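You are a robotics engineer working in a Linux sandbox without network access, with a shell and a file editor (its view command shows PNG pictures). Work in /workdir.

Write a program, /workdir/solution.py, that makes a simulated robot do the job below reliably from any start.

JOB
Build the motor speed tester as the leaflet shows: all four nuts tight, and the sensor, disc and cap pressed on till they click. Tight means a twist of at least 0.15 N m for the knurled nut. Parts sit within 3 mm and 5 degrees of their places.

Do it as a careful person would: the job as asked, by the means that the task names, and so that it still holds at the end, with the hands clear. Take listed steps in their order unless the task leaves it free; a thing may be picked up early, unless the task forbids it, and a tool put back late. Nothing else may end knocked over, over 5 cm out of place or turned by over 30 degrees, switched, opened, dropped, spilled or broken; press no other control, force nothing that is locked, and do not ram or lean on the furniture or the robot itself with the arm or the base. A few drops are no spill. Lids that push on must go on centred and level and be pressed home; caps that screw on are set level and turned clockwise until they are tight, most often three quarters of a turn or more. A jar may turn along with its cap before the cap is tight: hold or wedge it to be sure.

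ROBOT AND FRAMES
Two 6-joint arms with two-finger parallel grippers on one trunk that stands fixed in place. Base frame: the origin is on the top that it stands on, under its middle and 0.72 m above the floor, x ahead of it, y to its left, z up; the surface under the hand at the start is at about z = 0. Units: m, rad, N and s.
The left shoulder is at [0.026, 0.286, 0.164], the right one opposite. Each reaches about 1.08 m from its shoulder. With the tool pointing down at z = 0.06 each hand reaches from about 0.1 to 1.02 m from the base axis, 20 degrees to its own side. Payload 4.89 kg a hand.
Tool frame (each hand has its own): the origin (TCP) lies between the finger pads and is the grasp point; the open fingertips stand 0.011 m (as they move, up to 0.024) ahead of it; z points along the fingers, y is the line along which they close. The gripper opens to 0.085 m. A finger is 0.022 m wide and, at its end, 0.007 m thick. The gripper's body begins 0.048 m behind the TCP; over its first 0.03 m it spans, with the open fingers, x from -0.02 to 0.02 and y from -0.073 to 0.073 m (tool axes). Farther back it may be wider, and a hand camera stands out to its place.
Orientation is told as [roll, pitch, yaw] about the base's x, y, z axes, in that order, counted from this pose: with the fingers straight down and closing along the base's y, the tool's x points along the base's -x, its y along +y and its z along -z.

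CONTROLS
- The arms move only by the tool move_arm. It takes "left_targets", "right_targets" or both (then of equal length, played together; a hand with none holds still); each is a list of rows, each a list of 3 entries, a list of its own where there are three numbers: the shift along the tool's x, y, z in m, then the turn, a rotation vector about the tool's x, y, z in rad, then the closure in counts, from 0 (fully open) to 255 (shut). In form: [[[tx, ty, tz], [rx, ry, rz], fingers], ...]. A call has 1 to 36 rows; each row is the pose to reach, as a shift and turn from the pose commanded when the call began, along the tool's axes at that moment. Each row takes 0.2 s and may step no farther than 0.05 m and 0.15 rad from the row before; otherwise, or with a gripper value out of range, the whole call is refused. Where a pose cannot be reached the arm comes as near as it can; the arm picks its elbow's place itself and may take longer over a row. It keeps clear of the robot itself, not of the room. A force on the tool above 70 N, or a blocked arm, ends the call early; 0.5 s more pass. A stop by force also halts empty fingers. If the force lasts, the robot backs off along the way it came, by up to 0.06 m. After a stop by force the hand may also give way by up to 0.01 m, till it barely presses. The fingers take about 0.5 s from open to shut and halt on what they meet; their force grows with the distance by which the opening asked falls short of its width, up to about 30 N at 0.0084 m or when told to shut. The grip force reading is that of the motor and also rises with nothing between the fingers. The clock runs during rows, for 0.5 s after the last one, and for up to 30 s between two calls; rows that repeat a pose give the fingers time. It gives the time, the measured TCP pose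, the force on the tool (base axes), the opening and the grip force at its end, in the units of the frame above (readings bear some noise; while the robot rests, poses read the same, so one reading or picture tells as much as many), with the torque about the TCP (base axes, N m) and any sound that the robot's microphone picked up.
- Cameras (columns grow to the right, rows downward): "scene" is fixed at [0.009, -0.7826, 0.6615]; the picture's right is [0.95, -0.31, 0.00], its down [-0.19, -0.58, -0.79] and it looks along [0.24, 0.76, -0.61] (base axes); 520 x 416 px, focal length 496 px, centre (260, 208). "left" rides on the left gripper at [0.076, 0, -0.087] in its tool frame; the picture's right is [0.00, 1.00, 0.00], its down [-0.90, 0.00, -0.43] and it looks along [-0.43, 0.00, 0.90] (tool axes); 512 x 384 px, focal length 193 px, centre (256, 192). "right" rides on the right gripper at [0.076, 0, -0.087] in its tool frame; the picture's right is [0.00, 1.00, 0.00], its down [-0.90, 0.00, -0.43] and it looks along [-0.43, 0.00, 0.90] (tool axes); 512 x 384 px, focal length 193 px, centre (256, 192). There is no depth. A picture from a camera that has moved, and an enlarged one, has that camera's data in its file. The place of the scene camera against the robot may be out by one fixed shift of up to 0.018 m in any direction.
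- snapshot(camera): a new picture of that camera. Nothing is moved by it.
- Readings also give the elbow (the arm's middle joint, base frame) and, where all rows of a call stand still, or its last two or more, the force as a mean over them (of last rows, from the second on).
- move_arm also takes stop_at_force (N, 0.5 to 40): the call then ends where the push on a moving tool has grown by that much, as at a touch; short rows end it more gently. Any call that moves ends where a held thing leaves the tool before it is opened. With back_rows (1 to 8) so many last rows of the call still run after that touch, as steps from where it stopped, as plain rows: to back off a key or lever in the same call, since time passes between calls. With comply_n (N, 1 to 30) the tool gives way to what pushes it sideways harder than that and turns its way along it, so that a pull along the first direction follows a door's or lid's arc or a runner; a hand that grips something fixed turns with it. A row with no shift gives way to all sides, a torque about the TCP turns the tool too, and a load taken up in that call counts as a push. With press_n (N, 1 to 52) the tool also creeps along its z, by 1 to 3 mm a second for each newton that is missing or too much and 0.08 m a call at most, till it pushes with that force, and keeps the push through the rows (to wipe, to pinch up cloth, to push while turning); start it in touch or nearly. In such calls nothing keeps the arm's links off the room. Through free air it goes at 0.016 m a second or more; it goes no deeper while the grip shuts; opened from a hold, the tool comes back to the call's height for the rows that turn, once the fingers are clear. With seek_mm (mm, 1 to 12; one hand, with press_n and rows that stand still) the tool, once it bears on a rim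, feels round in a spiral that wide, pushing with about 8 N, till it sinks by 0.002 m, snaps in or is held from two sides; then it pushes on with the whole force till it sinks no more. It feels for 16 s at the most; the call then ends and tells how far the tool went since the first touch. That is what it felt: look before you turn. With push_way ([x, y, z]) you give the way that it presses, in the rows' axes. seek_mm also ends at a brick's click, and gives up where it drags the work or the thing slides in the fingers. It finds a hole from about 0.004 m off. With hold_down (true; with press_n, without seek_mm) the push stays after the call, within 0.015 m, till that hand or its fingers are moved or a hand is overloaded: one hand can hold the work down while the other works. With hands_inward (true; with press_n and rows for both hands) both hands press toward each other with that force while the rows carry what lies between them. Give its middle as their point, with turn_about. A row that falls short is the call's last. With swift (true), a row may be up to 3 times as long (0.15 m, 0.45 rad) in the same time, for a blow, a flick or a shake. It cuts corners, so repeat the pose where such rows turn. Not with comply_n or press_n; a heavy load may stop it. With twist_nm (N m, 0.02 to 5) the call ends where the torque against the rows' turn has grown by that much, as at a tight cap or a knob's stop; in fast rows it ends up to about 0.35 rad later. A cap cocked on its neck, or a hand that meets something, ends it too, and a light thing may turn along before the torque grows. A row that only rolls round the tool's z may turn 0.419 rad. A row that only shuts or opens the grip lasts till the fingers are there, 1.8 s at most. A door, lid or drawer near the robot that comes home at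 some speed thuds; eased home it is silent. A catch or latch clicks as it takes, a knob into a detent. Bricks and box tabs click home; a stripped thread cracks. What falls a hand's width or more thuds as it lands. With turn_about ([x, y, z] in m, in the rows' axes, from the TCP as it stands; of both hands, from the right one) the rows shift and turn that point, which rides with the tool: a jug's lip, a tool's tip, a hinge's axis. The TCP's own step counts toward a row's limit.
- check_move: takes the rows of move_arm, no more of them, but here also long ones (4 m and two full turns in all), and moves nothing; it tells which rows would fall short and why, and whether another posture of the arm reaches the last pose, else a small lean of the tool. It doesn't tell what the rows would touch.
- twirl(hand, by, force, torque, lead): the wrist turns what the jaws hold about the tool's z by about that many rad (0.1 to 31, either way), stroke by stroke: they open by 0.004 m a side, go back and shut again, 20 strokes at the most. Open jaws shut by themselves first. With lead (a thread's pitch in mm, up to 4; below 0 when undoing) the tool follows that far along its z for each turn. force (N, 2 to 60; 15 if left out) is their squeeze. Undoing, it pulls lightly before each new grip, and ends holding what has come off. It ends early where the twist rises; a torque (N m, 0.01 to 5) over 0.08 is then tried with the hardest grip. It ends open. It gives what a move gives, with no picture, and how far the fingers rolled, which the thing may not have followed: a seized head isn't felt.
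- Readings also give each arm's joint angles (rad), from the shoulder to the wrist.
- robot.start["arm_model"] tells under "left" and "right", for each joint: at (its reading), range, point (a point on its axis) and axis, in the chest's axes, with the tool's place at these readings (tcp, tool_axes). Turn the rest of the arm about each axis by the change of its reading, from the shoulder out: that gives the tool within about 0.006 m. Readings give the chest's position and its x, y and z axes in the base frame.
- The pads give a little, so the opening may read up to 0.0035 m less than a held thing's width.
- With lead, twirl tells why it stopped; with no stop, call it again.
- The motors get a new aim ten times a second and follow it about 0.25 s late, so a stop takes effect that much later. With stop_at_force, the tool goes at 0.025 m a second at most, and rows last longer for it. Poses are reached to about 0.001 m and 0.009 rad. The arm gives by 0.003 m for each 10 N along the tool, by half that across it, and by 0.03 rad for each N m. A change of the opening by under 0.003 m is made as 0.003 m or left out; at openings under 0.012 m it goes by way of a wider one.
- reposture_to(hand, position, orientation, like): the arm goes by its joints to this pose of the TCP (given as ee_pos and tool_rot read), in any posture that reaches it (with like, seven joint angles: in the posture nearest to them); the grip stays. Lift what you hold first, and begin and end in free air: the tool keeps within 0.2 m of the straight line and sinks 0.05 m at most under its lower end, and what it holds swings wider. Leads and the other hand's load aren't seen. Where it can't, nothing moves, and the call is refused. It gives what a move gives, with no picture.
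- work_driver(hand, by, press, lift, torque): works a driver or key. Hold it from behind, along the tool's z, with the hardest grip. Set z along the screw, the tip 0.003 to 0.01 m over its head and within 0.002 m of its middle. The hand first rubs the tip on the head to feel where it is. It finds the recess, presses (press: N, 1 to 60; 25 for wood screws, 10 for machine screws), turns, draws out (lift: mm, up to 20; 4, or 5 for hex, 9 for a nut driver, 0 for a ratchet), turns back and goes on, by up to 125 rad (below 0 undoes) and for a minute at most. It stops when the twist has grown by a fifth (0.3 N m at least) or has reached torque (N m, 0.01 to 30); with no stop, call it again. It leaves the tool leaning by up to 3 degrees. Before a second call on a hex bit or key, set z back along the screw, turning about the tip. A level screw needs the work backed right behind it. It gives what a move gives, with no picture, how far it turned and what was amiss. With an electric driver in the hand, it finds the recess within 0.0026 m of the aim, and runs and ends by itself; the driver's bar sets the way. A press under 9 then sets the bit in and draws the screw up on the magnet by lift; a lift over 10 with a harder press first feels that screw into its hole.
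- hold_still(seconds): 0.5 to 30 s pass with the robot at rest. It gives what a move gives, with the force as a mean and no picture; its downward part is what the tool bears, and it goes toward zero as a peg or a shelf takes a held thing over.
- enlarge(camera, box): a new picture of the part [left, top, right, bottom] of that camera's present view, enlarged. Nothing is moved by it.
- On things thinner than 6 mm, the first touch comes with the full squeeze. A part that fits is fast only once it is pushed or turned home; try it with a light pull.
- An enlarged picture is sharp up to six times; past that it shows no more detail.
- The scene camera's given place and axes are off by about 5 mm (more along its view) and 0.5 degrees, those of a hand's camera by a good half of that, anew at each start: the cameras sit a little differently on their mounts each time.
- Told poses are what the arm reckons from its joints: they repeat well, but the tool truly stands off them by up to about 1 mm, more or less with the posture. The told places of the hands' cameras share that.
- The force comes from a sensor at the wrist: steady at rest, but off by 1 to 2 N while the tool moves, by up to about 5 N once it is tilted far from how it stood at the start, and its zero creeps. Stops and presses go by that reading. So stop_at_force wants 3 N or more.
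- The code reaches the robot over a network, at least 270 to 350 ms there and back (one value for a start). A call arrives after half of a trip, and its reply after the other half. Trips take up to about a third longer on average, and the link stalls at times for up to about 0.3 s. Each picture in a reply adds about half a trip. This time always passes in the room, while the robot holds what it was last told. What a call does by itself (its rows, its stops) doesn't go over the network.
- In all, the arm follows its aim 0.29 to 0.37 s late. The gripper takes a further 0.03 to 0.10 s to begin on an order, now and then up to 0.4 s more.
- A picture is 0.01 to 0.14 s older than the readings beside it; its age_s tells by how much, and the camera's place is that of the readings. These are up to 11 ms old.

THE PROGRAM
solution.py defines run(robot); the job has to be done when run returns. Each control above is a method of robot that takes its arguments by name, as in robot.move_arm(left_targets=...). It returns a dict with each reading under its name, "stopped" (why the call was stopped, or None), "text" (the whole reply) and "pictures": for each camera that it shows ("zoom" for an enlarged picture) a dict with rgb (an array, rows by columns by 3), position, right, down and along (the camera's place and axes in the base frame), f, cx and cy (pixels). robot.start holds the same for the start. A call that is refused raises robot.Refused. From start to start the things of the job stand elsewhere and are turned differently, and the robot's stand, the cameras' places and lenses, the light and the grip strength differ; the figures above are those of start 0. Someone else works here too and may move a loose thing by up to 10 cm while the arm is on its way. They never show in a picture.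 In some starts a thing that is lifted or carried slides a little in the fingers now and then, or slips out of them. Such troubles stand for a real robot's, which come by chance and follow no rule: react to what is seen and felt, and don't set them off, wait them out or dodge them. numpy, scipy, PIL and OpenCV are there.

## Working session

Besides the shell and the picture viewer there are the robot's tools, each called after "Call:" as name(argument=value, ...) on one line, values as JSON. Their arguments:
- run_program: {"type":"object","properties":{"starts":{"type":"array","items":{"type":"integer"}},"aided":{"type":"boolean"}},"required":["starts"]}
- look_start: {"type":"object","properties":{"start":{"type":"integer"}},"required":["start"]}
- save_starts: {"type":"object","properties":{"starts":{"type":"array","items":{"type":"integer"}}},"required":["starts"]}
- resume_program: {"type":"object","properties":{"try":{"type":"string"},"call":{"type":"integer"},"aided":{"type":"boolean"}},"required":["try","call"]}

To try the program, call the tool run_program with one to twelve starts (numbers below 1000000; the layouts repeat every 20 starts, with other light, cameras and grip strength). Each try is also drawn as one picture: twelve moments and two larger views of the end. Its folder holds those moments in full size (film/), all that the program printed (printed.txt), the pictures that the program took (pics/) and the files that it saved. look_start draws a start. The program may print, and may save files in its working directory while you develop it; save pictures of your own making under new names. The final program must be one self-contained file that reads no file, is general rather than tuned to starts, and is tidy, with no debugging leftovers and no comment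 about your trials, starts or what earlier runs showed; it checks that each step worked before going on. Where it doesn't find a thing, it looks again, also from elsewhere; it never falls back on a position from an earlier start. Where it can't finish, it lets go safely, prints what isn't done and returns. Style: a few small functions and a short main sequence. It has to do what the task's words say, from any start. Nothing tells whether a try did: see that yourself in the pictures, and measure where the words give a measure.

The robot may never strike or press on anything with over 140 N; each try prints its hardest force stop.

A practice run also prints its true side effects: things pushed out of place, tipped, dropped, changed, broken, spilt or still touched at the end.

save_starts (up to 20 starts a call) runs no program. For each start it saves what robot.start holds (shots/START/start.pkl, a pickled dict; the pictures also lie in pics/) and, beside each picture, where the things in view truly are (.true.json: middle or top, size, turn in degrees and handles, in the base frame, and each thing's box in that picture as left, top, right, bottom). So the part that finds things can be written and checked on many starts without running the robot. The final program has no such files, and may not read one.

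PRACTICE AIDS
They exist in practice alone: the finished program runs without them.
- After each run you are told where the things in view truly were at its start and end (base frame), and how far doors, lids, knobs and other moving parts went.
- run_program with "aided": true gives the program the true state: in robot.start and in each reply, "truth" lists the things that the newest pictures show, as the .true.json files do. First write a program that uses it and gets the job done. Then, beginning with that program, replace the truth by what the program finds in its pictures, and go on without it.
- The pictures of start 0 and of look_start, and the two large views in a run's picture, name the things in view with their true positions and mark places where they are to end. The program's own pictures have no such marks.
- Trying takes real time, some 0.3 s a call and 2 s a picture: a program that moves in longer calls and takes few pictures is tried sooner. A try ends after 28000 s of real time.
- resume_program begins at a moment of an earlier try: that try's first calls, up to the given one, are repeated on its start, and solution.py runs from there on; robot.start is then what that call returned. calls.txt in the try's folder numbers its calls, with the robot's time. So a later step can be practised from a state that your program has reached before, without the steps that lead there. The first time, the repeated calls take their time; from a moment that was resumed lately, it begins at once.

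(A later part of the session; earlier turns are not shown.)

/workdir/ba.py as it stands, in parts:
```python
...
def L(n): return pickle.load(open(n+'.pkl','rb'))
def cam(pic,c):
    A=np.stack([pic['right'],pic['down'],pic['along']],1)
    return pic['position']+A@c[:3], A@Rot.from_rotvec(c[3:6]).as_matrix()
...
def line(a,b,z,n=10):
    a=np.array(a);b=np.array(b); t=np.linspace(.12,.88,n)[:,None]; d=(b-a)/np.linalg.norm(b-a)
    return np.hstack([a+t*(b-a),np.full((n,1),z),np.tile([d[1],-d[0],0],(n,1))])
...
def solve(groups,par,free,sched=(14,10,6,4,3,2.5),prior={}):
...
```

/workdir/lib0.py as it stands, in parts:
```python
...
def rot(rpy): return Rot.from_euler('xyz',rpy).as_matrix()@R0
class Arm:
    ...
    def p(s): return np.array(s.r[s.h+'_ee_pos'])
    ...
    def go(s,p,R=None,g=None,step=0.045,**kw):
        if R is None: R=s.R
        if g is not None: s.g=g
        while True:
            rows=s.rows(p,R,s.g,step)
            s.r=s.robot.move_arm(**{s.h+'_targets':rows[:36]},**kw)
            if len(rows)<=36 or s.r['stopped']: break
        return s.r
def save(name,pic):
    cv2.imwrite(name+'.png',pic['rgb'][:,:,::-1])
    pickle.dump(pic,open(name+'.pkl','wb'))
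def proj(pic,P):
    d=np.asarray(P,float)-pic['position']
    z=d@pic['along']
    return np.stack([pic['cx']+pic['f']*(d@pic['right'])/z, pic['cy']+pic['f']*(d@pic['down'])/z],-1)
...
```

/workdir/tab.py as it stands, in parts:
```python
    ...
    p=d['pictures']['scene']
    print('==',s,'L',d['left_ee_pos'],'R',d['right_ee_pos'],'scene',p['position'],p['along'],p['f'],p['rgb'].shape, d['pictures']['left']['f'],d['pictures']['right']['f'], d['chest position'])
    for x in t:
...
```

View /workdir/pics/g.png

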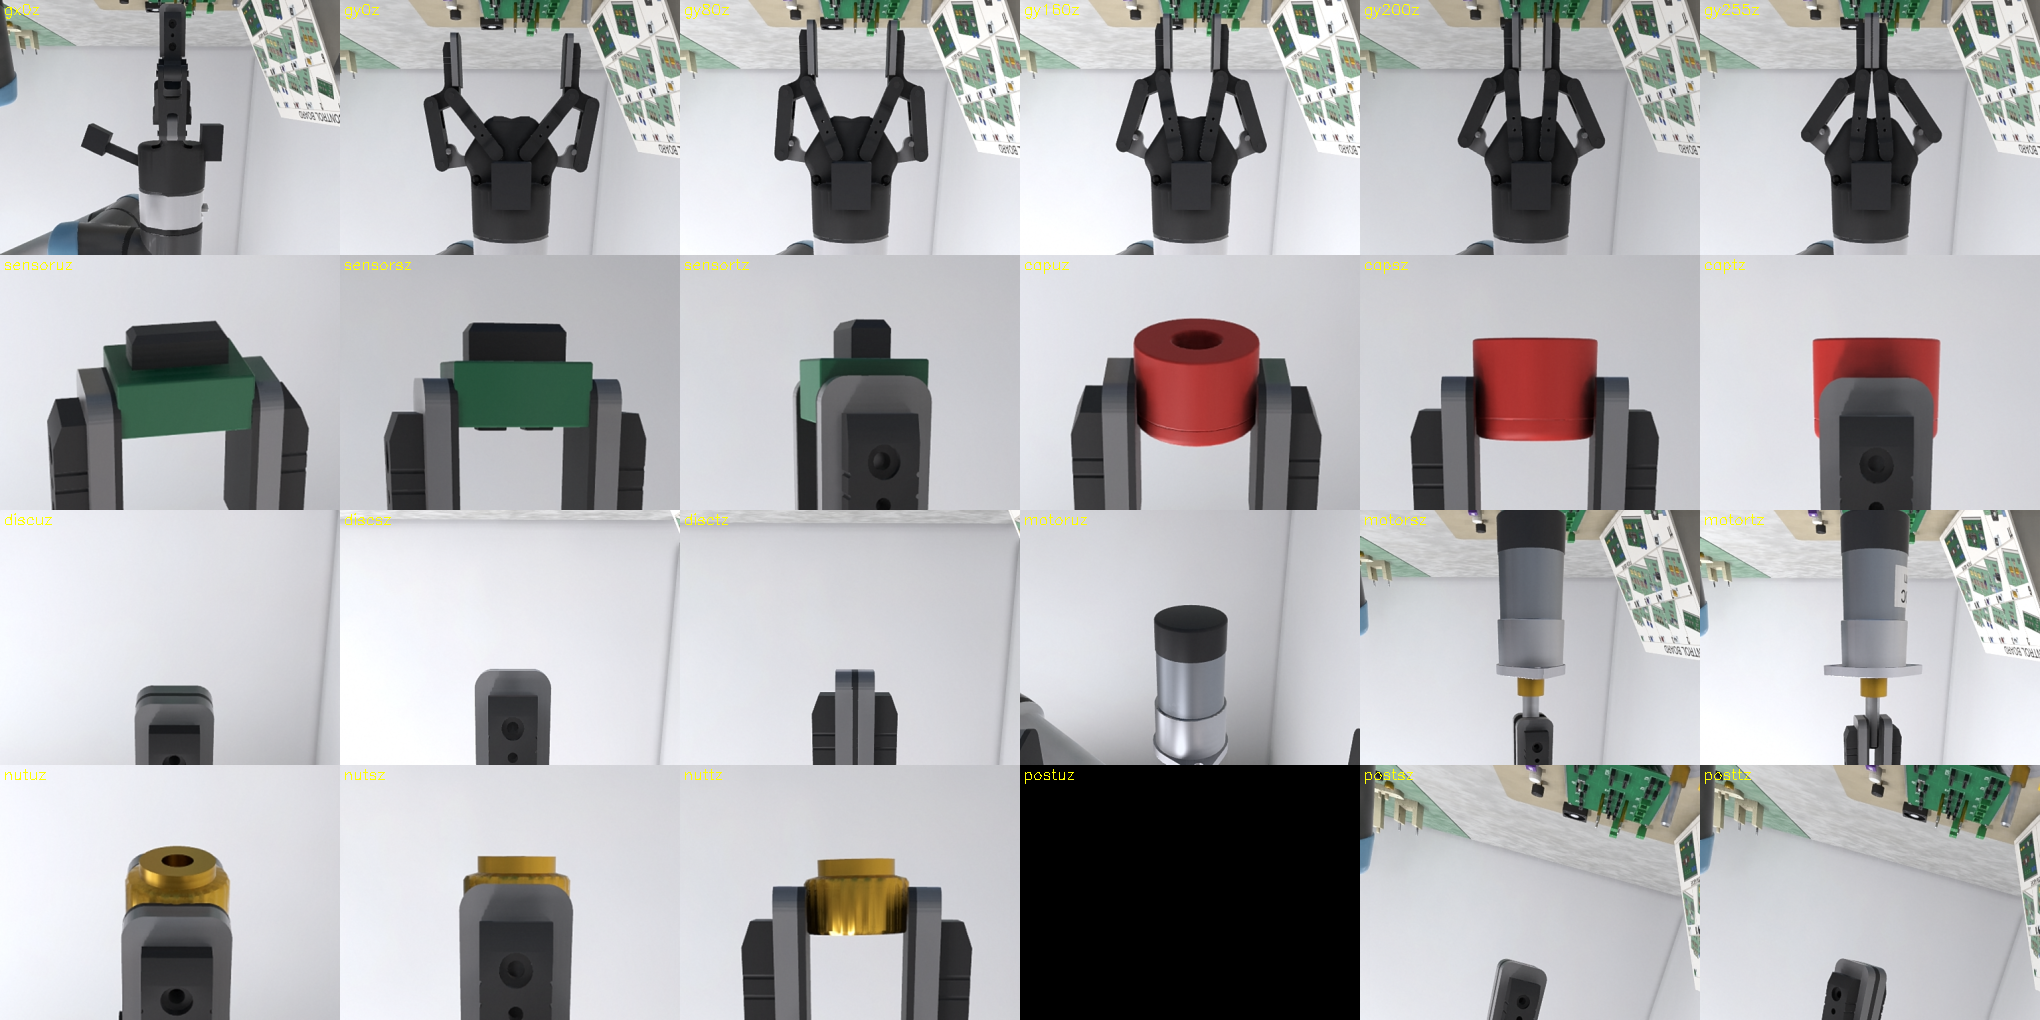

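```bash
cd /workdir; R=runs/008_start2; grep -n -i "stop\|short\|block" $R/calls.txt | cut -c1-250; tail -22 $R/calls.txt | cut -c1-200
```

```text
129 205.8 s snapshot
130 206.5 s enlarge
131 210.1 s move_arm
132 212.2 s move_arm
133 213.5 s move_arm
134 215.6 s move_arm
135 217.5 s move_arm
136 218.9 s move_arm
137 220.3 s move_arm
138 221.6 s move_arm
139 223.1 s move_arm
140 223.4 s snapshot
141 225.8 s move_arm
142 226.2 s snapshot
143 226.7 s enlarge
144 229.6 s move_arm
145 230.0 s snapshot
146 230.6 s enlarge
147 234.2 s move_arm
148 235.8 s move_arm
149 237.7 s move_arm
150 239.3 s move_arm
```

View /workdir/runs/008_start2/film.png

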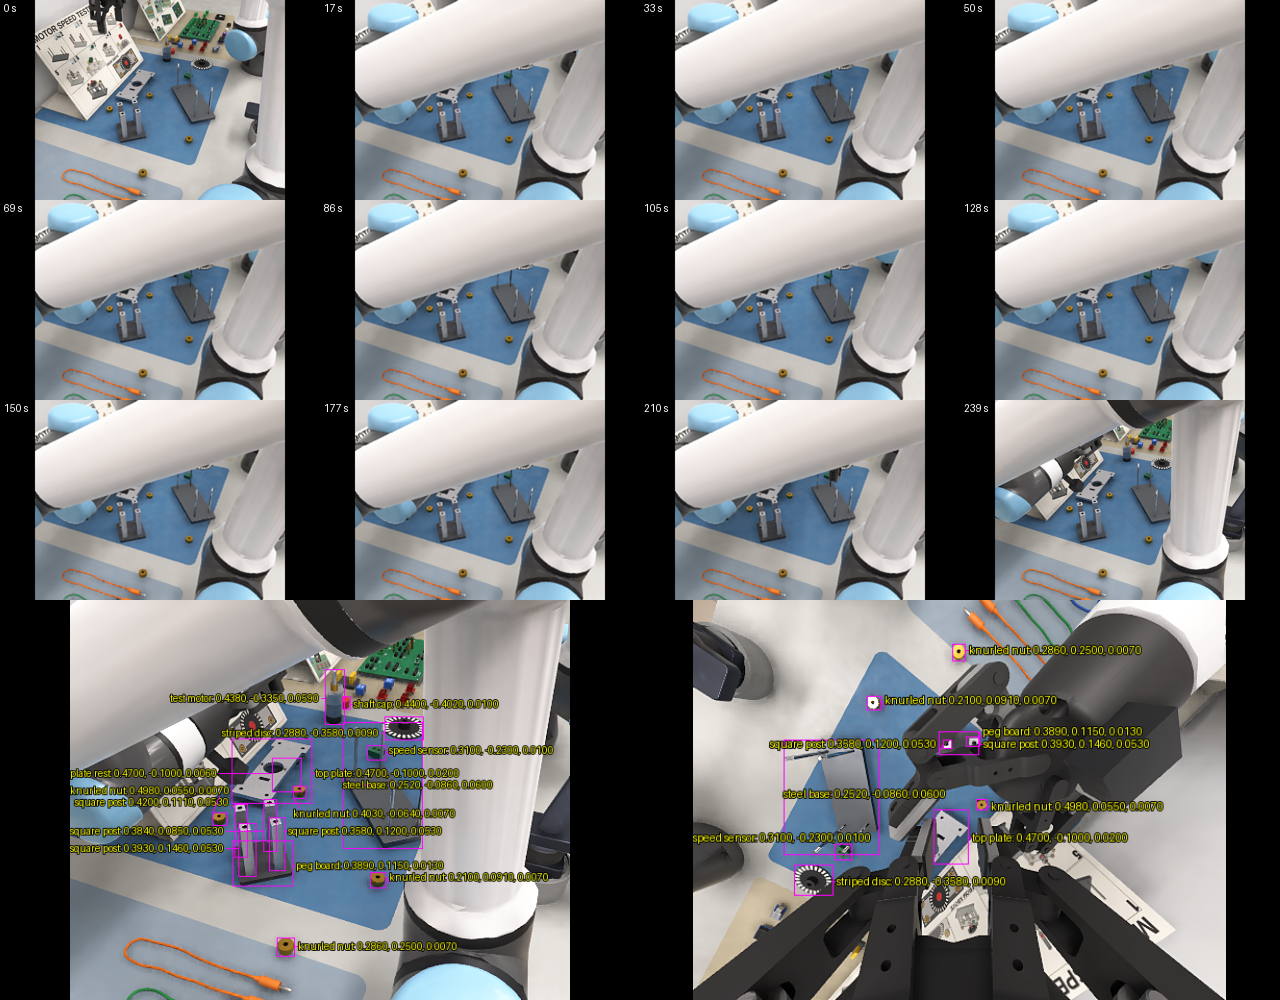

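```bash
cd /workdir; cat > side.py <<'E'
import pickle,numpy as np,cv2,sys
from lib0 import proj
R='runs/008_start2/'
def side(n,x0,x1,z0,z1,res,step):
    pic=pickle.load(open(R+n+'z.pkl','rb')); rd=pickle.load(open(R+n+'.pkl','rb'))['reading']; p=np.array(rd['right_ee_pos'])
    u,v=np.meshgrid(np.arange(x0,x1,res),np.arange(z1,z0,-res))
    P=np.stack([p[0]+u/1e3,p[1]+0*u,p[2]+v/1e3],-1); uv=proj(pic,P).astype(np.float32)-.5
    im=cv2.remap(pic['rgb'][:,:,::-1],uv[...,0],uv[...,1],cv2.INTER_CUBIC); im=(255*(im/255)**.6).astype(np.uint8); o=im.copy()
    for x in range(int(np.ceil(x0/step))*step,x1,step): c=int((x-x0)/res); cv2.line(o,(c,0),(c,2000),(0,0,255),1); cv2.putText(im,str(x),(c,10),0,.33,(255,0,0),1)
    for z in range(int(np.ceil(z0/step))*step,z1,step): c=int((z1-z)/res); cv2.line(o,(0,c),(2000,c),(0,0,255),1); cv2.putText(im,str(z),(0,c),0,.33,(255,0,0),1)
    return cv2.addWeighted(im,.8,o,.2,0)
a=np.hstack([side('gx0',-110,110,-30,220,.5,20),side('gy0',-90,90,-30,220,.5,20),side('gy160',-90,90,-30,220,.5,20),side('gy255',-90,90,-30,220,.5,20)])
b=np.hstack([side('motors',-35,35,-130,20,.25,10),side('motort',-35,35,-130,20,.25,10),np.vstack([side('sensors',-30,30,-38,-2,.12,5),side('sensort',-30,30,-38,-2,.12,5)]),np.vstack([side('caps',-30,30,-38,-2,.12,5),side('nutt',-30,30,-38,-2,.12,5)])])
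W=max(a.shape[1],b.shape[1]); pad=lambda i:np.pad(i,((0,0),(0,W-i.shape[1]),(0,0)))
cv2.imwrite('pics/g.png',np.vstack([pad(a),pad(b)]))
E
python3 side.py
```

```text
(no output)
```

View /workdir/pics/g.png

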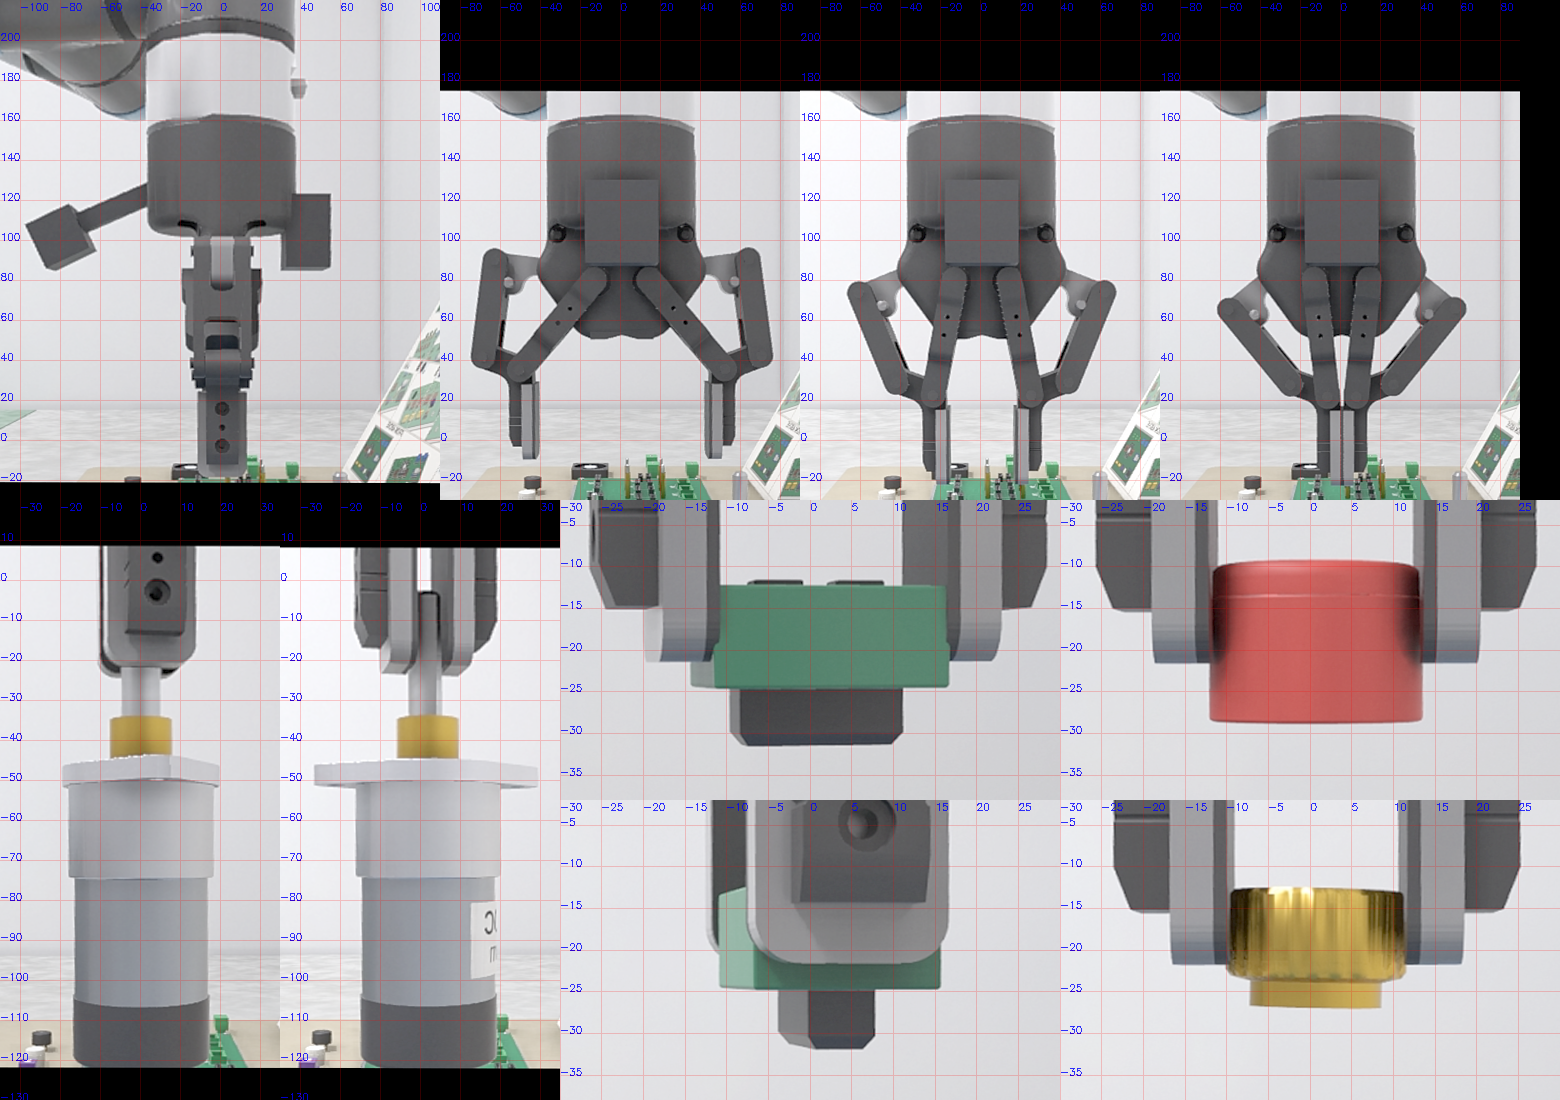

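```bash
cd /workdir
python3 - <<'E'
import pickle,numpy as np
from lib0 import *
np.set_printoptions(precision=2,suppress=True)
for s in range(8):
    d=pickle.load(open(f'shots/{s}/start.pkl','rb'))
    for h in('left','right'):
        p=d['pictures'][h]; R=rot(d[h+'_tool_rot']); A=np.stack([p['right'],p['down'],p['along']],1)
        print(s,h,1e3*R.T@(p['position']-d[h+'_ee_pos']),1e3*(R.T@A)[:,2],1e3*(R.T@A)[0,0])
import ba
for s in (7,27):
    c=pickle.load(open(f'cal{s}.pkl','rb')); c=np.array([c[k] for k in ['tx','ty','tz','rx','ry','rz']])
    for n in ['disc0','disc1','disc2','plate1','posts2']:
        p=ba.L(f'runs/007_start{s}/{n}'); r=p['reading']; R=rot(r['right_tool_rot']); o,A=ba.cam(p,c)
        print(s,1e3*R.T@(p['position']-r['right_ee_pos']),1e3*R.T@p['along'],'true',1e3*R.T@(o-r['right_ee_pos']),1e3*(R.T@A)[:,2],np.degrees(r['right_joint angles']))
E
```

```text
0 left [ 76.4   -0.03 -86.1 ] [-430.7     2.47  902.5 ] -0.699995933334867
0 right [ 77.4   0.5 -86.2] [-431.4    2.1  902.2] 0.1
1 left [ 76.1   0.2 -86.1] [-429.3   -1.   903.2] 0.4
1 right [ 76.43   0.8  -86.25] [-428.99    0.2   903.26] 0.39999920000026673
2 left [ 76.73  -0.4  -86.35] [-427.99    0.7   903.76] 0.8991982005339333
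2 right [ 76.47  -1.18 -85.95] [-429.8     0.85  902.85] 1.3043974637338678
3 left [ 76.3    0.15 -86.3 ] [-430.2    -0.16  902.7 ] -0.6000014666659998
3 right [ 76.93   0.84 -86.36] [-430.2     0.41  902.77] 0.7057985961338008
4 left [ 75.83   0.05 -86.25] [-430.     -0.06  902.76] -3.002990664676267
4 right [ 75.43   1.03 -86.45] [-431.3     0.7   902.16] -2.700194599868467
5 left [ 76.   -0.1 -86.2] [-430.5    1.7  902.6] 0.5
5 right [ 75.3    0.07 -86.1 ] [-430.71    0.97  902.4 ] -0.7000157333066662
6 left [ 76.3  -0.4 -85.9] [-431.3   -0.7  902.2] -1.5
6 right [ 76.3  -1.5 -86.3] [-430.9   -0.8  902.4] -1.4
7 left [ 76.1   -0.17 -86.1 ] [-429.5    -1.19  903.1 ] 0.09999055000843755
7 right [ 75.68  -0.57 -86.05] [-430.31   -1.2   902.64] -0.5021010812859571
7 [ 75.55   0.28 -86.73] [-431.41    0.58  902.07] true [ 75.56   0.04 -85.25] [-430.68   -2.42  902.42] [-10.08 -27.62   0.   138.08 110.12  89.78  75.97]
7 [ 76.    -0.26 -86.5 ] [-430.81   -1.89  902.4 ] true [ 76.01  -0.5  -85.02] [-430.07   -4.89  902.74] [ -9.91 -27.79   0.   138.43 110.58  89.9   -9.51]
7 [ 76.7   -0.47 -86.42] [-428.78    0.54  903.37] true [ 76.71  -0.71 -84.94] [-428.04   -2.47  903.71] [ -9.63 -27.62   0.   138.43 110.81  90.3  -95.51]
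7 [ 75.7   -0.63 -86.1 ] [-431.1   -1.4  902.3] true [ 75.71  -0.87 -84.62] [-430.36   -4.41  902.64] [ 37.3   -7.28   0.   123.47 116.31  89.9   37.3 ]
7 [ 76.67  -0.48 -86.2 ] [-428.64   -0.02  903.5 ] true [ 76.68  -0.72 -84.72] [-427.9    -3.03  903.85] [ 49.9   19.6    0.    94.82 114.42  90.01 -35.92]
27 [ 75.71  -0.83 -86.05] [-432.05   -0.01  901.84] true [ 76.63   0.09 -85.92] [-434.4     1.61  900.71] [-10.03 -27.67   0.   138.43 110.58  89.9   75.97]
27 [ 76.66  -0.9  -86.3 ] [-429.17    0.69  903.24] true [ 77.57   0.03 -86.18] [-431.53    2.31  902.12] [ -9.51 -27.67   0.   138.48 110.98  90.41  -9.63]
27 [ 76.88   0.49 -86.25] [-430.      1.91  902.84] true [ 77.79   1.42 -86.13] [-432.35    3.53  901.72] [ -9.8  -27.67   0.   138.43 110.58  90.13 -95.91]
27 [ 77.08  -0.82 -86.34] [-430.39   -0.1   902.55] true [ 77.99   0.11 -86.22] [-432.75    1.51  901.42] [ 37.41  -7.1    0.   123.3  116.02  90.13  37.3 ]
27 [ 76.98   0.27 -86.29] [-430.57    0.51  902.48] true [ 77.89   1.2  -86.17] [-432.92    2.12  901.36] [ 49.9   19.71   0.    94.82 114.31  90.13 -35.81]
```

```bash
cd /workdir; cat > main.py <<'E'
def run(robot):
    np.set_printoptions(precision=2,suppress=True,linewidth=200)
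    a=Arm(robot,'left'); b=Arm(robot,'right')
    a.go([0.4,0.5,0.32]); b.r=a.r
    P=np.array([0.36,-0.334,0.12]); R=rot([0,0,0])
    b.go([0.36,-0.334,0.25],R)
    b.r=robot.reposture_to(hand='right',position=list(P),orientation=[0,0,0],like=b.r['right_joint angles']); print(b.r['text'])
    k=0
    for d in [[0,0,0],[.0003,0,0],[.0003,0,0],[.0003,0,0],[.0003,0,0],[0,.0003,0],[0,.0003,0],[0,.0003,0],[0,.0003,0],[0.01,0,0],[0,0.01,0],[0,0,.01],[-0.01,0,0],[0,-0.01,0],[0,0,-.01],[0.04,0,0],[-.04,0,0],[0,0.04,0],[0,-.04,0]]:
        P=P+d
        b.r=robot.move_arm(right_targets=[[list(R.T@d),[0,0,0],0]]); p1=b.p; r1=b.r['right_tool_rot']
        pic=robot.enlarge(camera='right',box=[156,70,356,220])['pictures']['zoom']
        b.r=robot.hold_still(seconds=0.5); pic['reading']={k:v for k,v in b.r.items() if k.startswith('right')}; pic['cmd']=P; save(f't{k}',pic); k+=1
        print(1e3*np.array(d),'end',1e3*(p1-P),r1,'still',1e3*(b.p-P),b.r['right_tool_rot'],'cam',1e3*(pic['position']-P),1e3*pic['along'],np.degrees(b.r['right_joint angles']))
E
cat lib0.py main.py > solution.py
```

```text
(no output)
```

Call:
run_program(starts=[7])

```text
start 7: the program ran to its end; ended at 61 s after 60 calls; force stops 0; side effects: none; picture: runs/009_start7/film.png
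truly, at the start (base frame, m): steel base middle [0.362, -0.123, 0.06], turned -92.0 degrees; square post middle [0.336, 0.13, 0.053], turned -125.0 degrees; square post middle [0.373, 0.105, 0.053], turned -125.0 degrees; square post middle [0.311, 0.093, 0.053], turned -125.0 degrees; square post middle [0.348, 0.068, 0.053], turned -125.0 degrees; top plate middle [0.249, -0.072, 0.008], turned 89.0 degrees; test motor middle [0.594, -0.378, 0.059], turned -80.0 degrees; speed sensor middle [0.475, -0.204, 0.01], turned -121.0 degrees; striped disc middle [0.348, -0.334, 0.009], turned -97.0 degrees; shaft cap middle [0.203, -0.237, 0.01], turned 92.0 degrees; knurled nut middle [0.21, 0.067, 0.007], turned 176.0 degrees; knurled nut middle [0.473, 0.026, 0.007], turned 37.0 degrees; knurled nut middle [0.514, 0.17, 0.007], turned -8.0 degrees; knurled nut middle [0.207, 0.143, 0.007], turned -110.0 degrees; fuse middle [0.491, -0.508, 0.016], turned -90.0 degrees; speed tester leaflet middle [0.619, -0.096, 0.133], turned -89.0 degrees
truly, at the end (base frame, m): steel base middle [0.362, -0.123, 0.06], turned -92.0 degrees; square post middle [0.336, 0.13, 0.053], turned -125.0 degrees; square post middle [0.373, 0.105, 0.053], turned -125.0 degrees; square post middle [0.311, 0.093, 0.053], turned -125.0 degrees; square post middle [0.348, 0.068, 0.053], turned -125.0 degrees; top plate middle [0.249, -0.072, 0.008], turned 89.0 degrees; test motor middle [0.594, -0.378, 0.059], turned -80.0 degrees; speed sensor middle [0.475, -0.204, 0.01], turned -121.0 degrees; striped disc middle [0.348, -0.334, 0.009], turned -97.0 degrees; shaft cap middle [0.203, -0.237, 0.01], turned 92.0 degrees; knurled nut middle [0.21, 0.067, 0.007], turned 176.0 degrees;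 knurled nut middle [0.473, 0.026, 0.007], turned 37.0 degrees; knurled nut middle [0.514, 0.17, 0.007], turned -8.0 degrees; knurled nut middle [0.207, 0.143, 0.007], turned -110.0 degrees; motor driver middle [0.367, -0.462, 0.012], turned -90.0 degrees; motor driver middle [0.315, -0.462, 0.012], turned -90.0 degrees
 86.1] [ 432.8   -2.  -901.6] [ -9.28 -21.49   0.   141.81 120.49  90.01  -9.22]
[0.  0.3 0. ] end [ 0.1 -0.5 -0.2] [0.0, -0.004, -0.002] still [ 0.1 -0.5 -0.2] [0.0, -0.004, -0.002] cam [-75.7  -0.9  86.1] [ 432.8   -2.  -901.6] [ -9.28 -21.49   0.   141.81 120.49  90.01  -9.22]
[0.  0.3 0. ] end [-0.3  0.8 -0.1] [0.0, -0.004, -0.002] still [-0.3  0.7 -0.1] [0.0, -0.004, -0.002] cam [-76.2   0.2  86. ] [ 432.4   -2.4 -901.7] [ -9.11 -21.49   0.   141.81 120.49  90.01  -8.88]
[10.  0.  0.] end [0.1 0.3 0. ] [0.0, -0.004, -0.002] still [-0.1  0.2 -0.1] [0.0, -0.004, -0.002] cam [-76.   -0.1  86.1] [ 432.7   -2.  -901.6] [ -8.82 -19.6    0.   140.72 121.3   90.01  -8.71]
[ 0. 10.  0.] end [-0.1 -0.  -0.1] [-0.002, -0.004, -0.002] still [-0.1 -0.1 -0.1] [0.0, -0.004, -0.002] cam [-76.2  -0.4  86.1] [ 432.6   -2.4 -901.6] [ -6.99 -19.02   0.   140.37 121.58  90.01  -6.82]
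[ 0.  0. 10.] end [-0.4  0.1  0.2] [0.0, -0.004, -0.002] still [-0.4  0.1  0.1] [0.0, -0.004, -0.002] cam [-76.5  -0.4  86.1] [ 432.5   -2.2 -901.6] [ -6.99 -20.11   0.   139.29 119.4   90.01  -6.82]
[-10.   0.   0.] end [-0.2 -0.2 -0.1] [0.0, -0.004, -0.002] still [-0.3 -0.2 -0.2] [0.0, -0.004, -0.002] cam [-76.   -0.5  86.1] [ 432.2   -2.5 -901.7] [ -7.22 -22.     0.   140.37 118.6   90.01  -7.1 ]
[  0. -10.   0.] end [-0.1 -0.1  0. ] [0.002, -0.004, -0.002] still [-0.1 -0.1 -0.1] [0.0, -0.004, -0.002] cam [-76.3  -0.1  86.1] [ 432.5   -2.3 -901.6] [ -9.11 -22.57   0.   140.72 118.32  90.01  -9.  ]
[  0.   0. -10.] end [-0.1  0.1 -0.1] [0.0, -0.002, -0.002] still [-0.   0.1  0.1] [0.0, -0.004, -0.002] cam [-76.1   0.1  86.3] [ 432.1   -2.2 -901.8] [ -9.11 -21.49   0.   141.81 120.38  90.01  -9.  ]
[40.  0.  0.] end [-0.  -0.2 -0.2] [0.0, 0.0, -0.002] still [ 0.2  0.1 -0.3] [0.0, -0.004, -0.002] cam [-75.7  -0.3  85.9] [ 432.3   -2.3 -901.8] [ -8.02 -13.98   0.   137.28 123.42  90.01  -7.91]
[-40.   0.   0.] end [-0.1  0.2 -0.3] [0.0, -0.005, -0.004] still [-0.   0.2 -0.3] [0.0, -0.004, -0.002] cam [-75.8  -0.1  85.8] [ 432.6   -2.1 -901.6] [ -9.11 -21.43   0.   141.81 120.49  90.01  -9.  ]
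[ 0. 40.  0.] end [-0.3  0.2 -0.2] [-0.004, -0.003, -0.002] still [-0.4  0.1 -0.3] [0.0, -0.004, -0.002] cam [-76.2  -0.1  85.7] [ 432.4   -3.  -901.6] [ -1.32 -18.79   0.   140.32 121.7   90.01  -1.09]
[  0. -40.   0.] end [-0.4 -0.5 -0.6] [0.004, -0.002, -0.002] still [-0.2 -0.4 -0.4] [0.0, -0.004, -0.002] cam [-76.2  -0.4  85.9] [ 432.4   -1.7 -901.8] [ -9.22 -21.49   0.   141.81 120.49  90.01  -9.11]
```

```bash
cd /workdir; R=$(ls -d runs/*|tail -1); grep -v "^left\|^chest" $R/printed.txt | cut -c1-260; python3 - <<E
import ba,pickle,numpy as np
np.set_printoptions(precision=2,suppress=True,linewidth=200)
p=pickle.load(open('cal7.pkl','rb'))
import io,contextlib
for k in range(19):
    pic=ba.L('$R/t%d'%k)
    with contextlib.redirect_stdout(io.StringIO()): q=ba.solve([(ba.disc,[pic])],dict(p),['dx','dy','dz','da'],sched=(4,3,2.5))
    print(k,1e3*np.array([q['dx'],q['dy'],q['dz']]))
E
```

```text
time: 6.3
right_ee_pos: [0.36, -0.3341, 0.1198]
right_tool_rot: [0.0, -0.002, -0.002]
right_force: [-0.5, -0.1, 0.4]
right_wrist_torque: [0.02, -0.06, 0.03]
right_opening: 0.0851
right_grip_force: 0.0
right_joint angles: [-0.166, -0.379, 0.0, 2.477, 2.098, 1.571, -0.162]
right_elbow: [-0.094, -0.3869, 0.559]
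[0. 0. 0.] end [ 0.1 -0.1 -0.1] [0.0, -0.004, -0.002] still [ 0.1 -0.1 -0.1] [0.0, -0.004, -0.002] cam [-75.8  -0.4  86.1] [ 432.5   -2.1 -901.6] [ -9.51 -21.77   0.   141.92 120.32  90.01  -9.28]
[0.3 0.  0. ] end [-0.2 -0.1 -0.1] [0.0, -0.004, -0.002] still [-0.2 -0.1 -0.1] [0.0, -0.004, -0.002] cam [-76.1  -0.4  86.1] [ 432.5   -2.1 -901.6] [ -9.51 -21.77   0.   141.92 120.32  90.01  -9.28]
[0.3 0.  0. ] end [-0.5 -0.1 -0.1] [0.0, -0.004, -0.002] still [-0.5 -0.1 -0.1] [0.0, -0.004, -0.002] cam [-76.4  -0.4  86.1] [ 432.5   -2.1 -901.7] [ -9.51 -21.77   0.   141.92 120.32  90.01  -9.28]
[0.3 0.  0. ] end [-0.8 -0.1 -0.1] [0.0, -0.004, -0.002] still [-0.8 -0.1 -0.1] [0.0, -0.004, -0.002] cam [-76.7  -0.4  86.1] [ 432.5   -2.1 -901.7] [ -9.51 -21.77   0.   141.92 120.32  90.01  -9.28]
[0.3 0.  0. ] end [ 0.1  0.4 -0.2] [0.0, -0.004, -0.002] still [ 0.1  0.4 -0.1] [0.0, -0.004, -0.002] cam [-75.7   0.   86.1] [ 432.7   -2.1 -901.6] [ -9.28 -21.49   0.   141.81 120.49  90.01  -9.22]
[0.  0.3 0. ] end [ 0.1  0.1 -0.2] [0.0, -0.004, -0.002] still [ 0.1  0.1 -0.1] [0.0, -0.004, -0.002] cam [-75.7  -0.3  86.1] [ 432.7   -2.  -901.6] [ -9.28 -21.49   0.   141.81 120.49  90.01  -9.22]
[0.  0.3 0. ] end [ 0.1 -0.2 -0.2] [0.0, -0.004, -0.002] still [ 0.1 -0.2 -0.1] [0.0, -0.004, -0.002] cam [-75.7  -0.6  86.1] [ 432.8   -2.  -901.6] [ -9.28 -21.49   0.   141.81 120.49  90.01  -9.22]
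[0.  0.3 0. ] end [ 0.1 -0.5 -0.2] [0.0, -0.004, -0.002] still [ 0.1 -0.5 -0.2] [0.0, -0.004, -0.002] cam [-75.7  -0.9  86.1] [ 432.8   -2.  -901.6] [ -9.28 -21.49   0.   141.81 120.49  90.01  -9.22]
[0.  0.3 0. ] end [-0.3  0.8 -0.1] [0.0, -0.004, -0.002] still [-0.3  0.7 -0.1] [0.0, -0.004, -0.002] cam [-76.2   0.2  86. ] [ 432.4   -2.4 -901.7] [ -9.11 -21.49   0.   141.81 120.49  90.01  -8.88]
[10.  0.  0.] end [0.1 0.3 0. ] [0.0, -0.004, -0.002] still [-0.1  0.2 -0.1] [0.0, -0.004, -0.002] cam [-76.   -0.1  86.1] [ 432.7   -2.  -901.6] [ -8.82 -19.6    0.   140.72 121.3   90.01  -8.71]
[ 0. 10.  0.] end [-0.1 -0.  -0.1] [-0.002, -0.004, -0.002] still [-0.1 -0.1 -0.1] [0.0, -0.004, -0.002] cam [-76.2  -0.4  86.1] [ 432.6   -2.4 -901.6] [ -6.99 -19.02   0.   140.37 121.58  90.01  -6.82]
[ 0.  0. 10.] end [-0.4  0.1  0.2] [0.0, -0.004, -0.002] still [-0.4  0.1  0.1] [0.0, -0.004, -0.002] cam [-76.5  -0.4  86.1] [ 432.5   -2.2 -901.6] [ -6.99 -20.11   0.   139.29 119.4   90.01  -6.82]
[-10.   0.   0.] end [-0.2 -0.2 -0.1] [0.0, -0.004, -0.002] still [-0.3 -0.2 -0.2] [0.0, -0.004, -0.002] cam [-76.   -0.5  86.1] [ 432.2   -2.5 -901.7] [ -7.22 -22.     0.   140.37 118.6   90.01  -7.1 ]
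[  0. -10.   0.] end [-0.1 -0.1  0. ] [0.002, -0.004, -0.002] still [-0.1 -0.1 -0.1] [0.0, -0.004, -0.002] cam [-76.3  -0.1  86.1] [ 432.5   -2.3 -901.6] [ -9.11 -22.57   0.   140.72 118.32  90.01  -9.  ]
[  0.   0. -10.] end [-0.1  0.1 -0.1] [0.0, -0.002, -0.002] still [-0.   0.1  0.1] [0.0, -0.004, -0.002] cam [-76.1   0.1  86.3] [ 432.1   -2.2 -901.8] [ -9.11 -21.49   0.   141.81 120.38  90.01  -9.  ]
[40.  0.  0.] end [-0.  -0.2 -0.2] [0.0, 0.0, -0.002] still [ 0.2  0.1 -0.3] [0.0, -0.004, -0.002] cam [-75.7  -0.3  85.9] [ 432.3   -2.3 -901.8] [ -8.02 -13.98   0.   137.28 123.42  90.01  -7.91]
[-40.   0.   0.] end [-0.1  0.2 -0.3] [0.0, -0.005, -0.004] still [-0.   0.2 -0.3] [0.0, -0.004, -0.002] cam [-75.8  -0.1  85.8] [ 432.6   -2.1 -901.6] [ -9.11 -21.43   0.   141.81 120.49  90.01  -9.  ]
[ 0. 40.  0.] end [-0.3  0.2 -0.2] [-0.004, -0.003, -0.002] still [-0.4  0.1 -0.3] [0.0, -0.004, -0.002] cam [-76.2  -0.1  85.7] [ 432.4   -3.  -901.6] [ -1.32 -18.79   0.   140.32 121.7   90.01  -1.09]
[  0. -40.   0.] end [-0.4 -0.5 -0.6] [0.004, -0.002, -0.002] still [-0.2 -0.4 -0.4] [0.0, -0.004, -0.002] cam [-76.2  -0.4  85.9] [ 432.4   -1.7 -901.8] [ -9.22 -21.49   0.   141.81 120.49  90.01  -9.11]
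0 [ 348.25 -333.59    3.73]
1 [ 348.25 -333.6     3.73]
2 [ 348.25 -333.6     3.72]
3 [ 348.25 -333.6     3.73]
4 [ 348.46 -333.65    3.96]
5 [ 348.47 -333.63    3.96]
6 [ 348.48 -333.62    3.95]
7 [ 348.48 -333.62    3.94]
8 [ 348.26 -333.68    3.78]
9 [ 348.32 -333.54    3.89]
10 [ 348.27 -333.71    3.83]
11 [ 348.15 -333.65    3.69]
12 [ 348.3  -333.79    3.77]
13 [ 348.   -333.63    3.78]
14 [ 348.15 -333.46    3.83]
15 [ 348.31 -333.57    4.01]
16 [ 348.32 -333.47    3.73]
17 [ 348.25 -333.73    3.59]
18 [ 348.22 -333.5     3.94]
```

```bash
cd /workdir
python3 - <<'E'
import pickle,numpy as np,cv2
from lib0 import proj
out=[]
for s in range(20):
    d=pickle.load(open(f'shots/{s}/start.pkl','rb'))
    X,Y=np.meshgrid(np.arange(0.8,0,-.005),np.arange(1.1,-1.1,-.005),indexing='ij'); P=np.stack([X,Y,0*X],-1)
    pic=d['pictures']['scene']; uv=proj(pic,P).astype(np.float32); im=cv2.remap(pic['rgb'],uv[...,0],uv[...,1],1)
    im[(P-pic['position'])@pic['along']<0]=0
    f=im.astype(float); b=(f[...,2]-f[...,0])/(f[...,2]+f[...,0]+10)
    out.append(np.hstack([im[...,::-1],cv2.applyColorMap(np.clip(b*500,0,255).astype(np.uint8),cv2.COLORMAP_JET)]))
cv2.imwrite('pics/g.png',np.hstack([np.vstack(out[:10]),np.vstack(out[10:])]))
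E
```

```text
(no output)
```

View /workdir/pics/g.png

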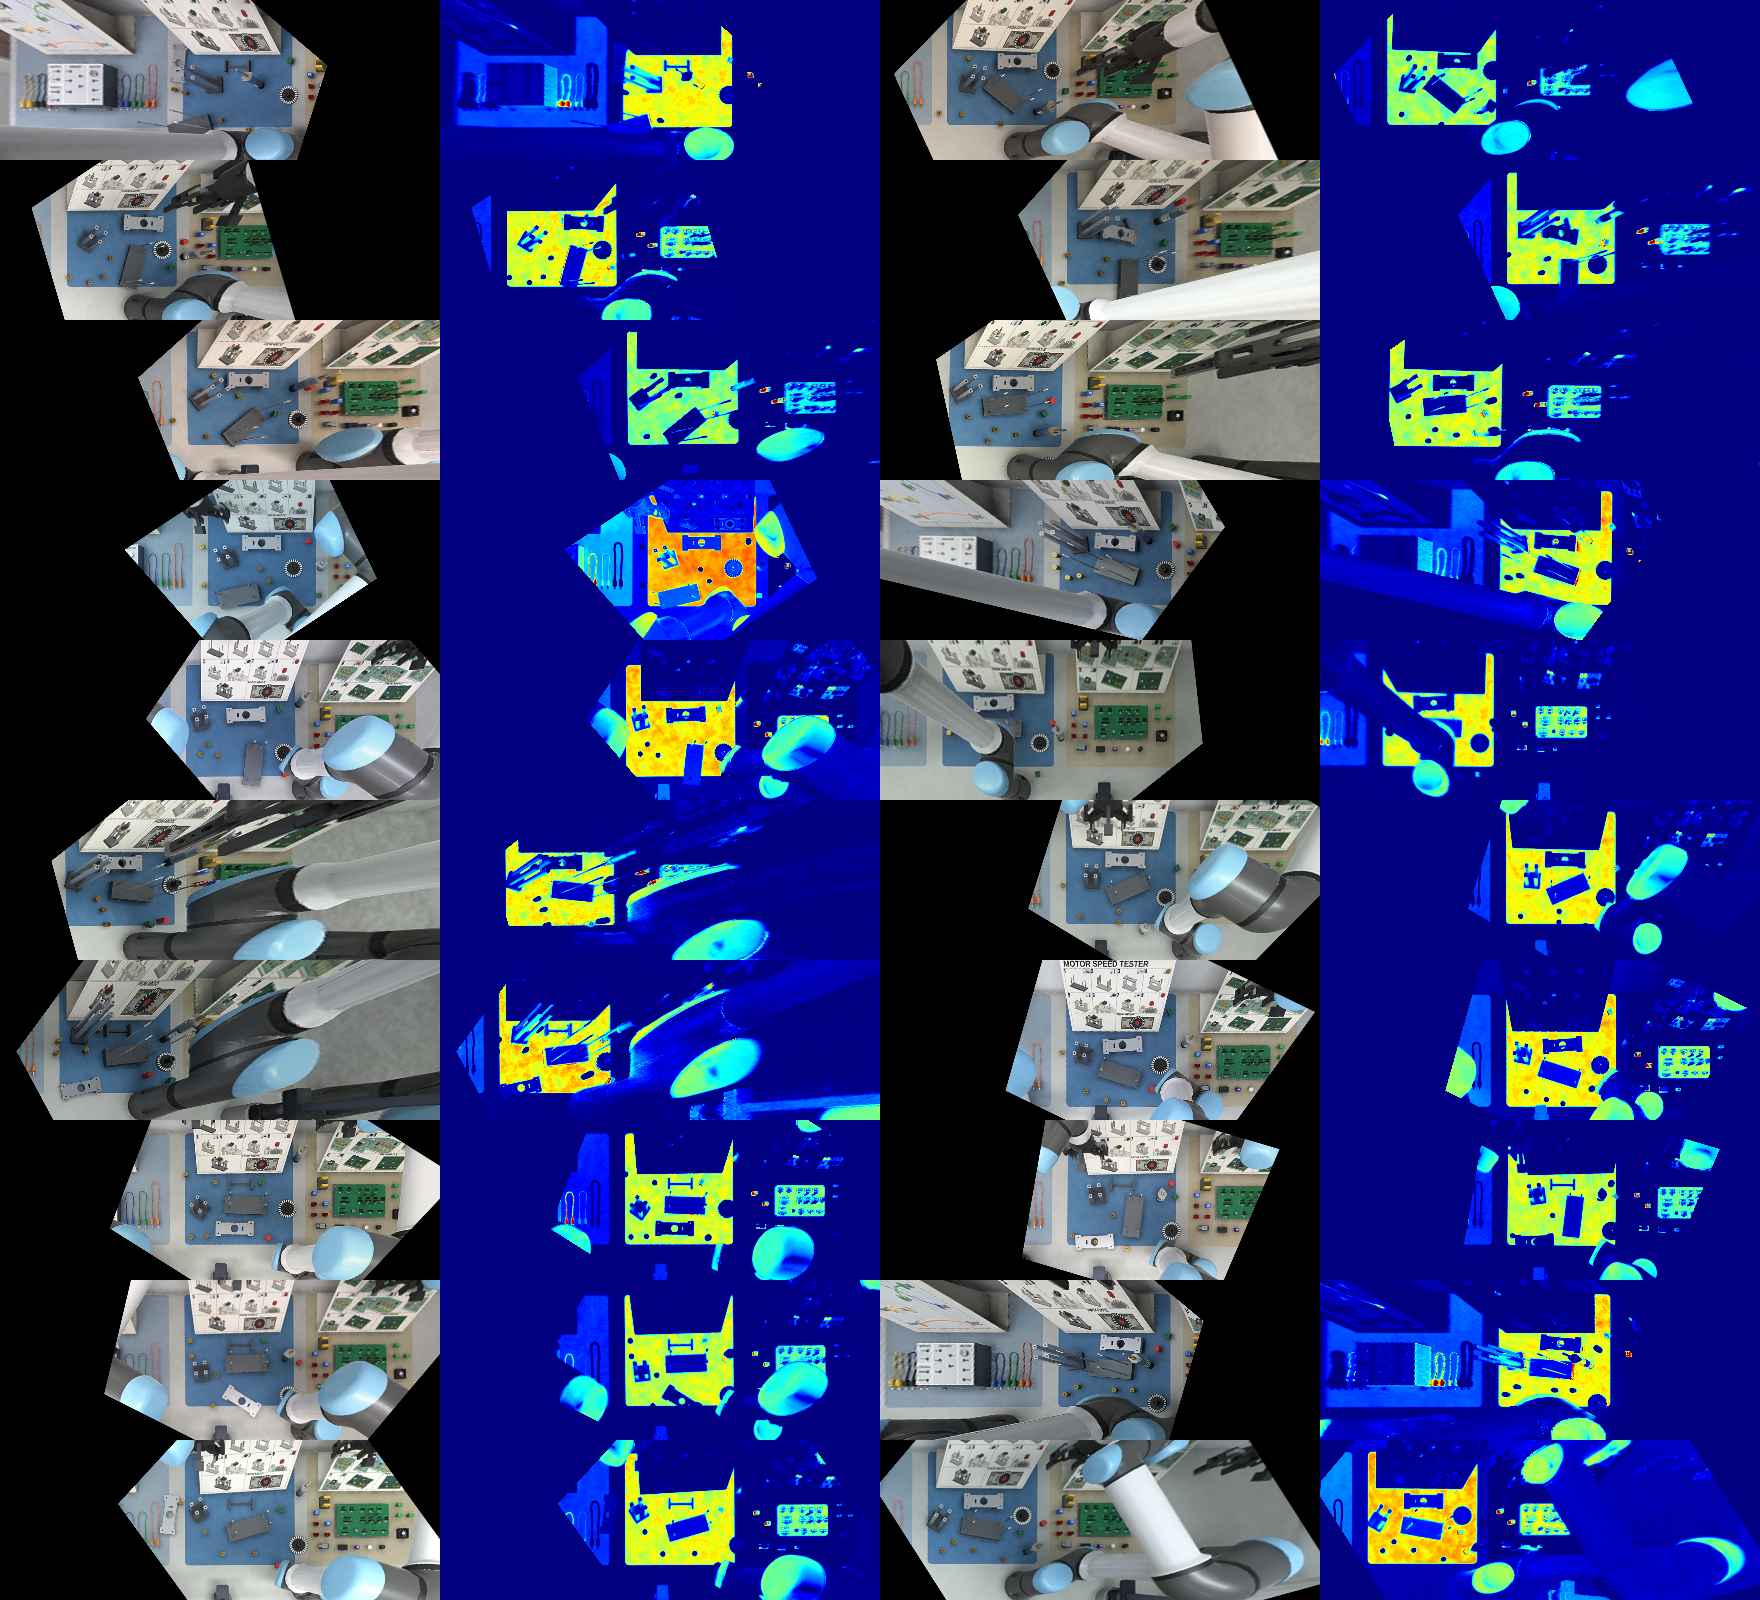

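Call:
save_starts(starts=[20,21,22,23,24,25,26,27,28,29,30,31,32,33,34,35,36,37,38,39])

```text
shots/20: start.pkl, pics/000_scene.true.json, pics/000_right.true.json, pics/000_left.true.json
shots/21: start.pkl, pics/000_scene.true.json, pics/000_right.true.json, pics/000_left.true.json
shots/22: start.pkl, pics/000_scene.true.json, pics/000_right.true.json, pics/000_left.true.json
shots/23: start.pkl, pics/000_scene.true.json, pics/000_right.true.json, pics/000_left.true.json
shots/24: start.pkl, pics/000_scene.true.json, pics/000_right.true.json, pics/000_left.true.json
shots/25: start.pkl, pics/000_scene.true.json, pics/000_right.true.json, pics/000_left.true.json
shots/26: start.pkl, pics/000_scene.true.json, pics/000_right.true.json, pics/000_left.true.json
shots/27: start.pkl, pics/000_scene.true.json, pics/000_right.true.json, pics/000_left.true.json
shots/28: start.pkl, pics/000_scene.true.json, pics/000_right.true.json, pics/000_left.true.json
shots/29: start.pkl, pics/000_scene.true.json, pics/000_right.true.json, pics/000_left.true.json
shots/30: start.pkl, pics/000_scene.true.json, pics/000_right.true.json, pics/000_left.true.json
shots/31: start.pkl, pics/000_scene.true.json, pics/000_right.true.json, pics/000_left.true.json
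shots/32: start.pkl, pics/000_scene.true.json, pics/000_right.true.json, pics/000_left.true.json
shots/33: start.pkl, pics/000_scene.true.json, pics/000_right.true.json, pics/000_left.true.json
shots/34: start.pkl, pics/000_scene.true.json, pics/000_right.true.json, pics/000_left.true.json
shots/35: start.pkl, pics/000_scene.true.json, pics/000_right.true.json, pics/000_left.true.json
shots/36: start.pkl, pics/000_scene.true.json, pics/000_right.true.json, pics/000_left.true.json
shots/37: start.pkl, pics/000_scene.true.json, pics/000_right.true.json, pics/000_left.true.json
shots/38: start.pkl, pics/000_scene.true.json, pics/000_right.true.json, pics/000_left.true.json
shots/39: start.pkl, pics/000_scene.true.json, pics/000_right.true.json, pics/000_left.true.json
```

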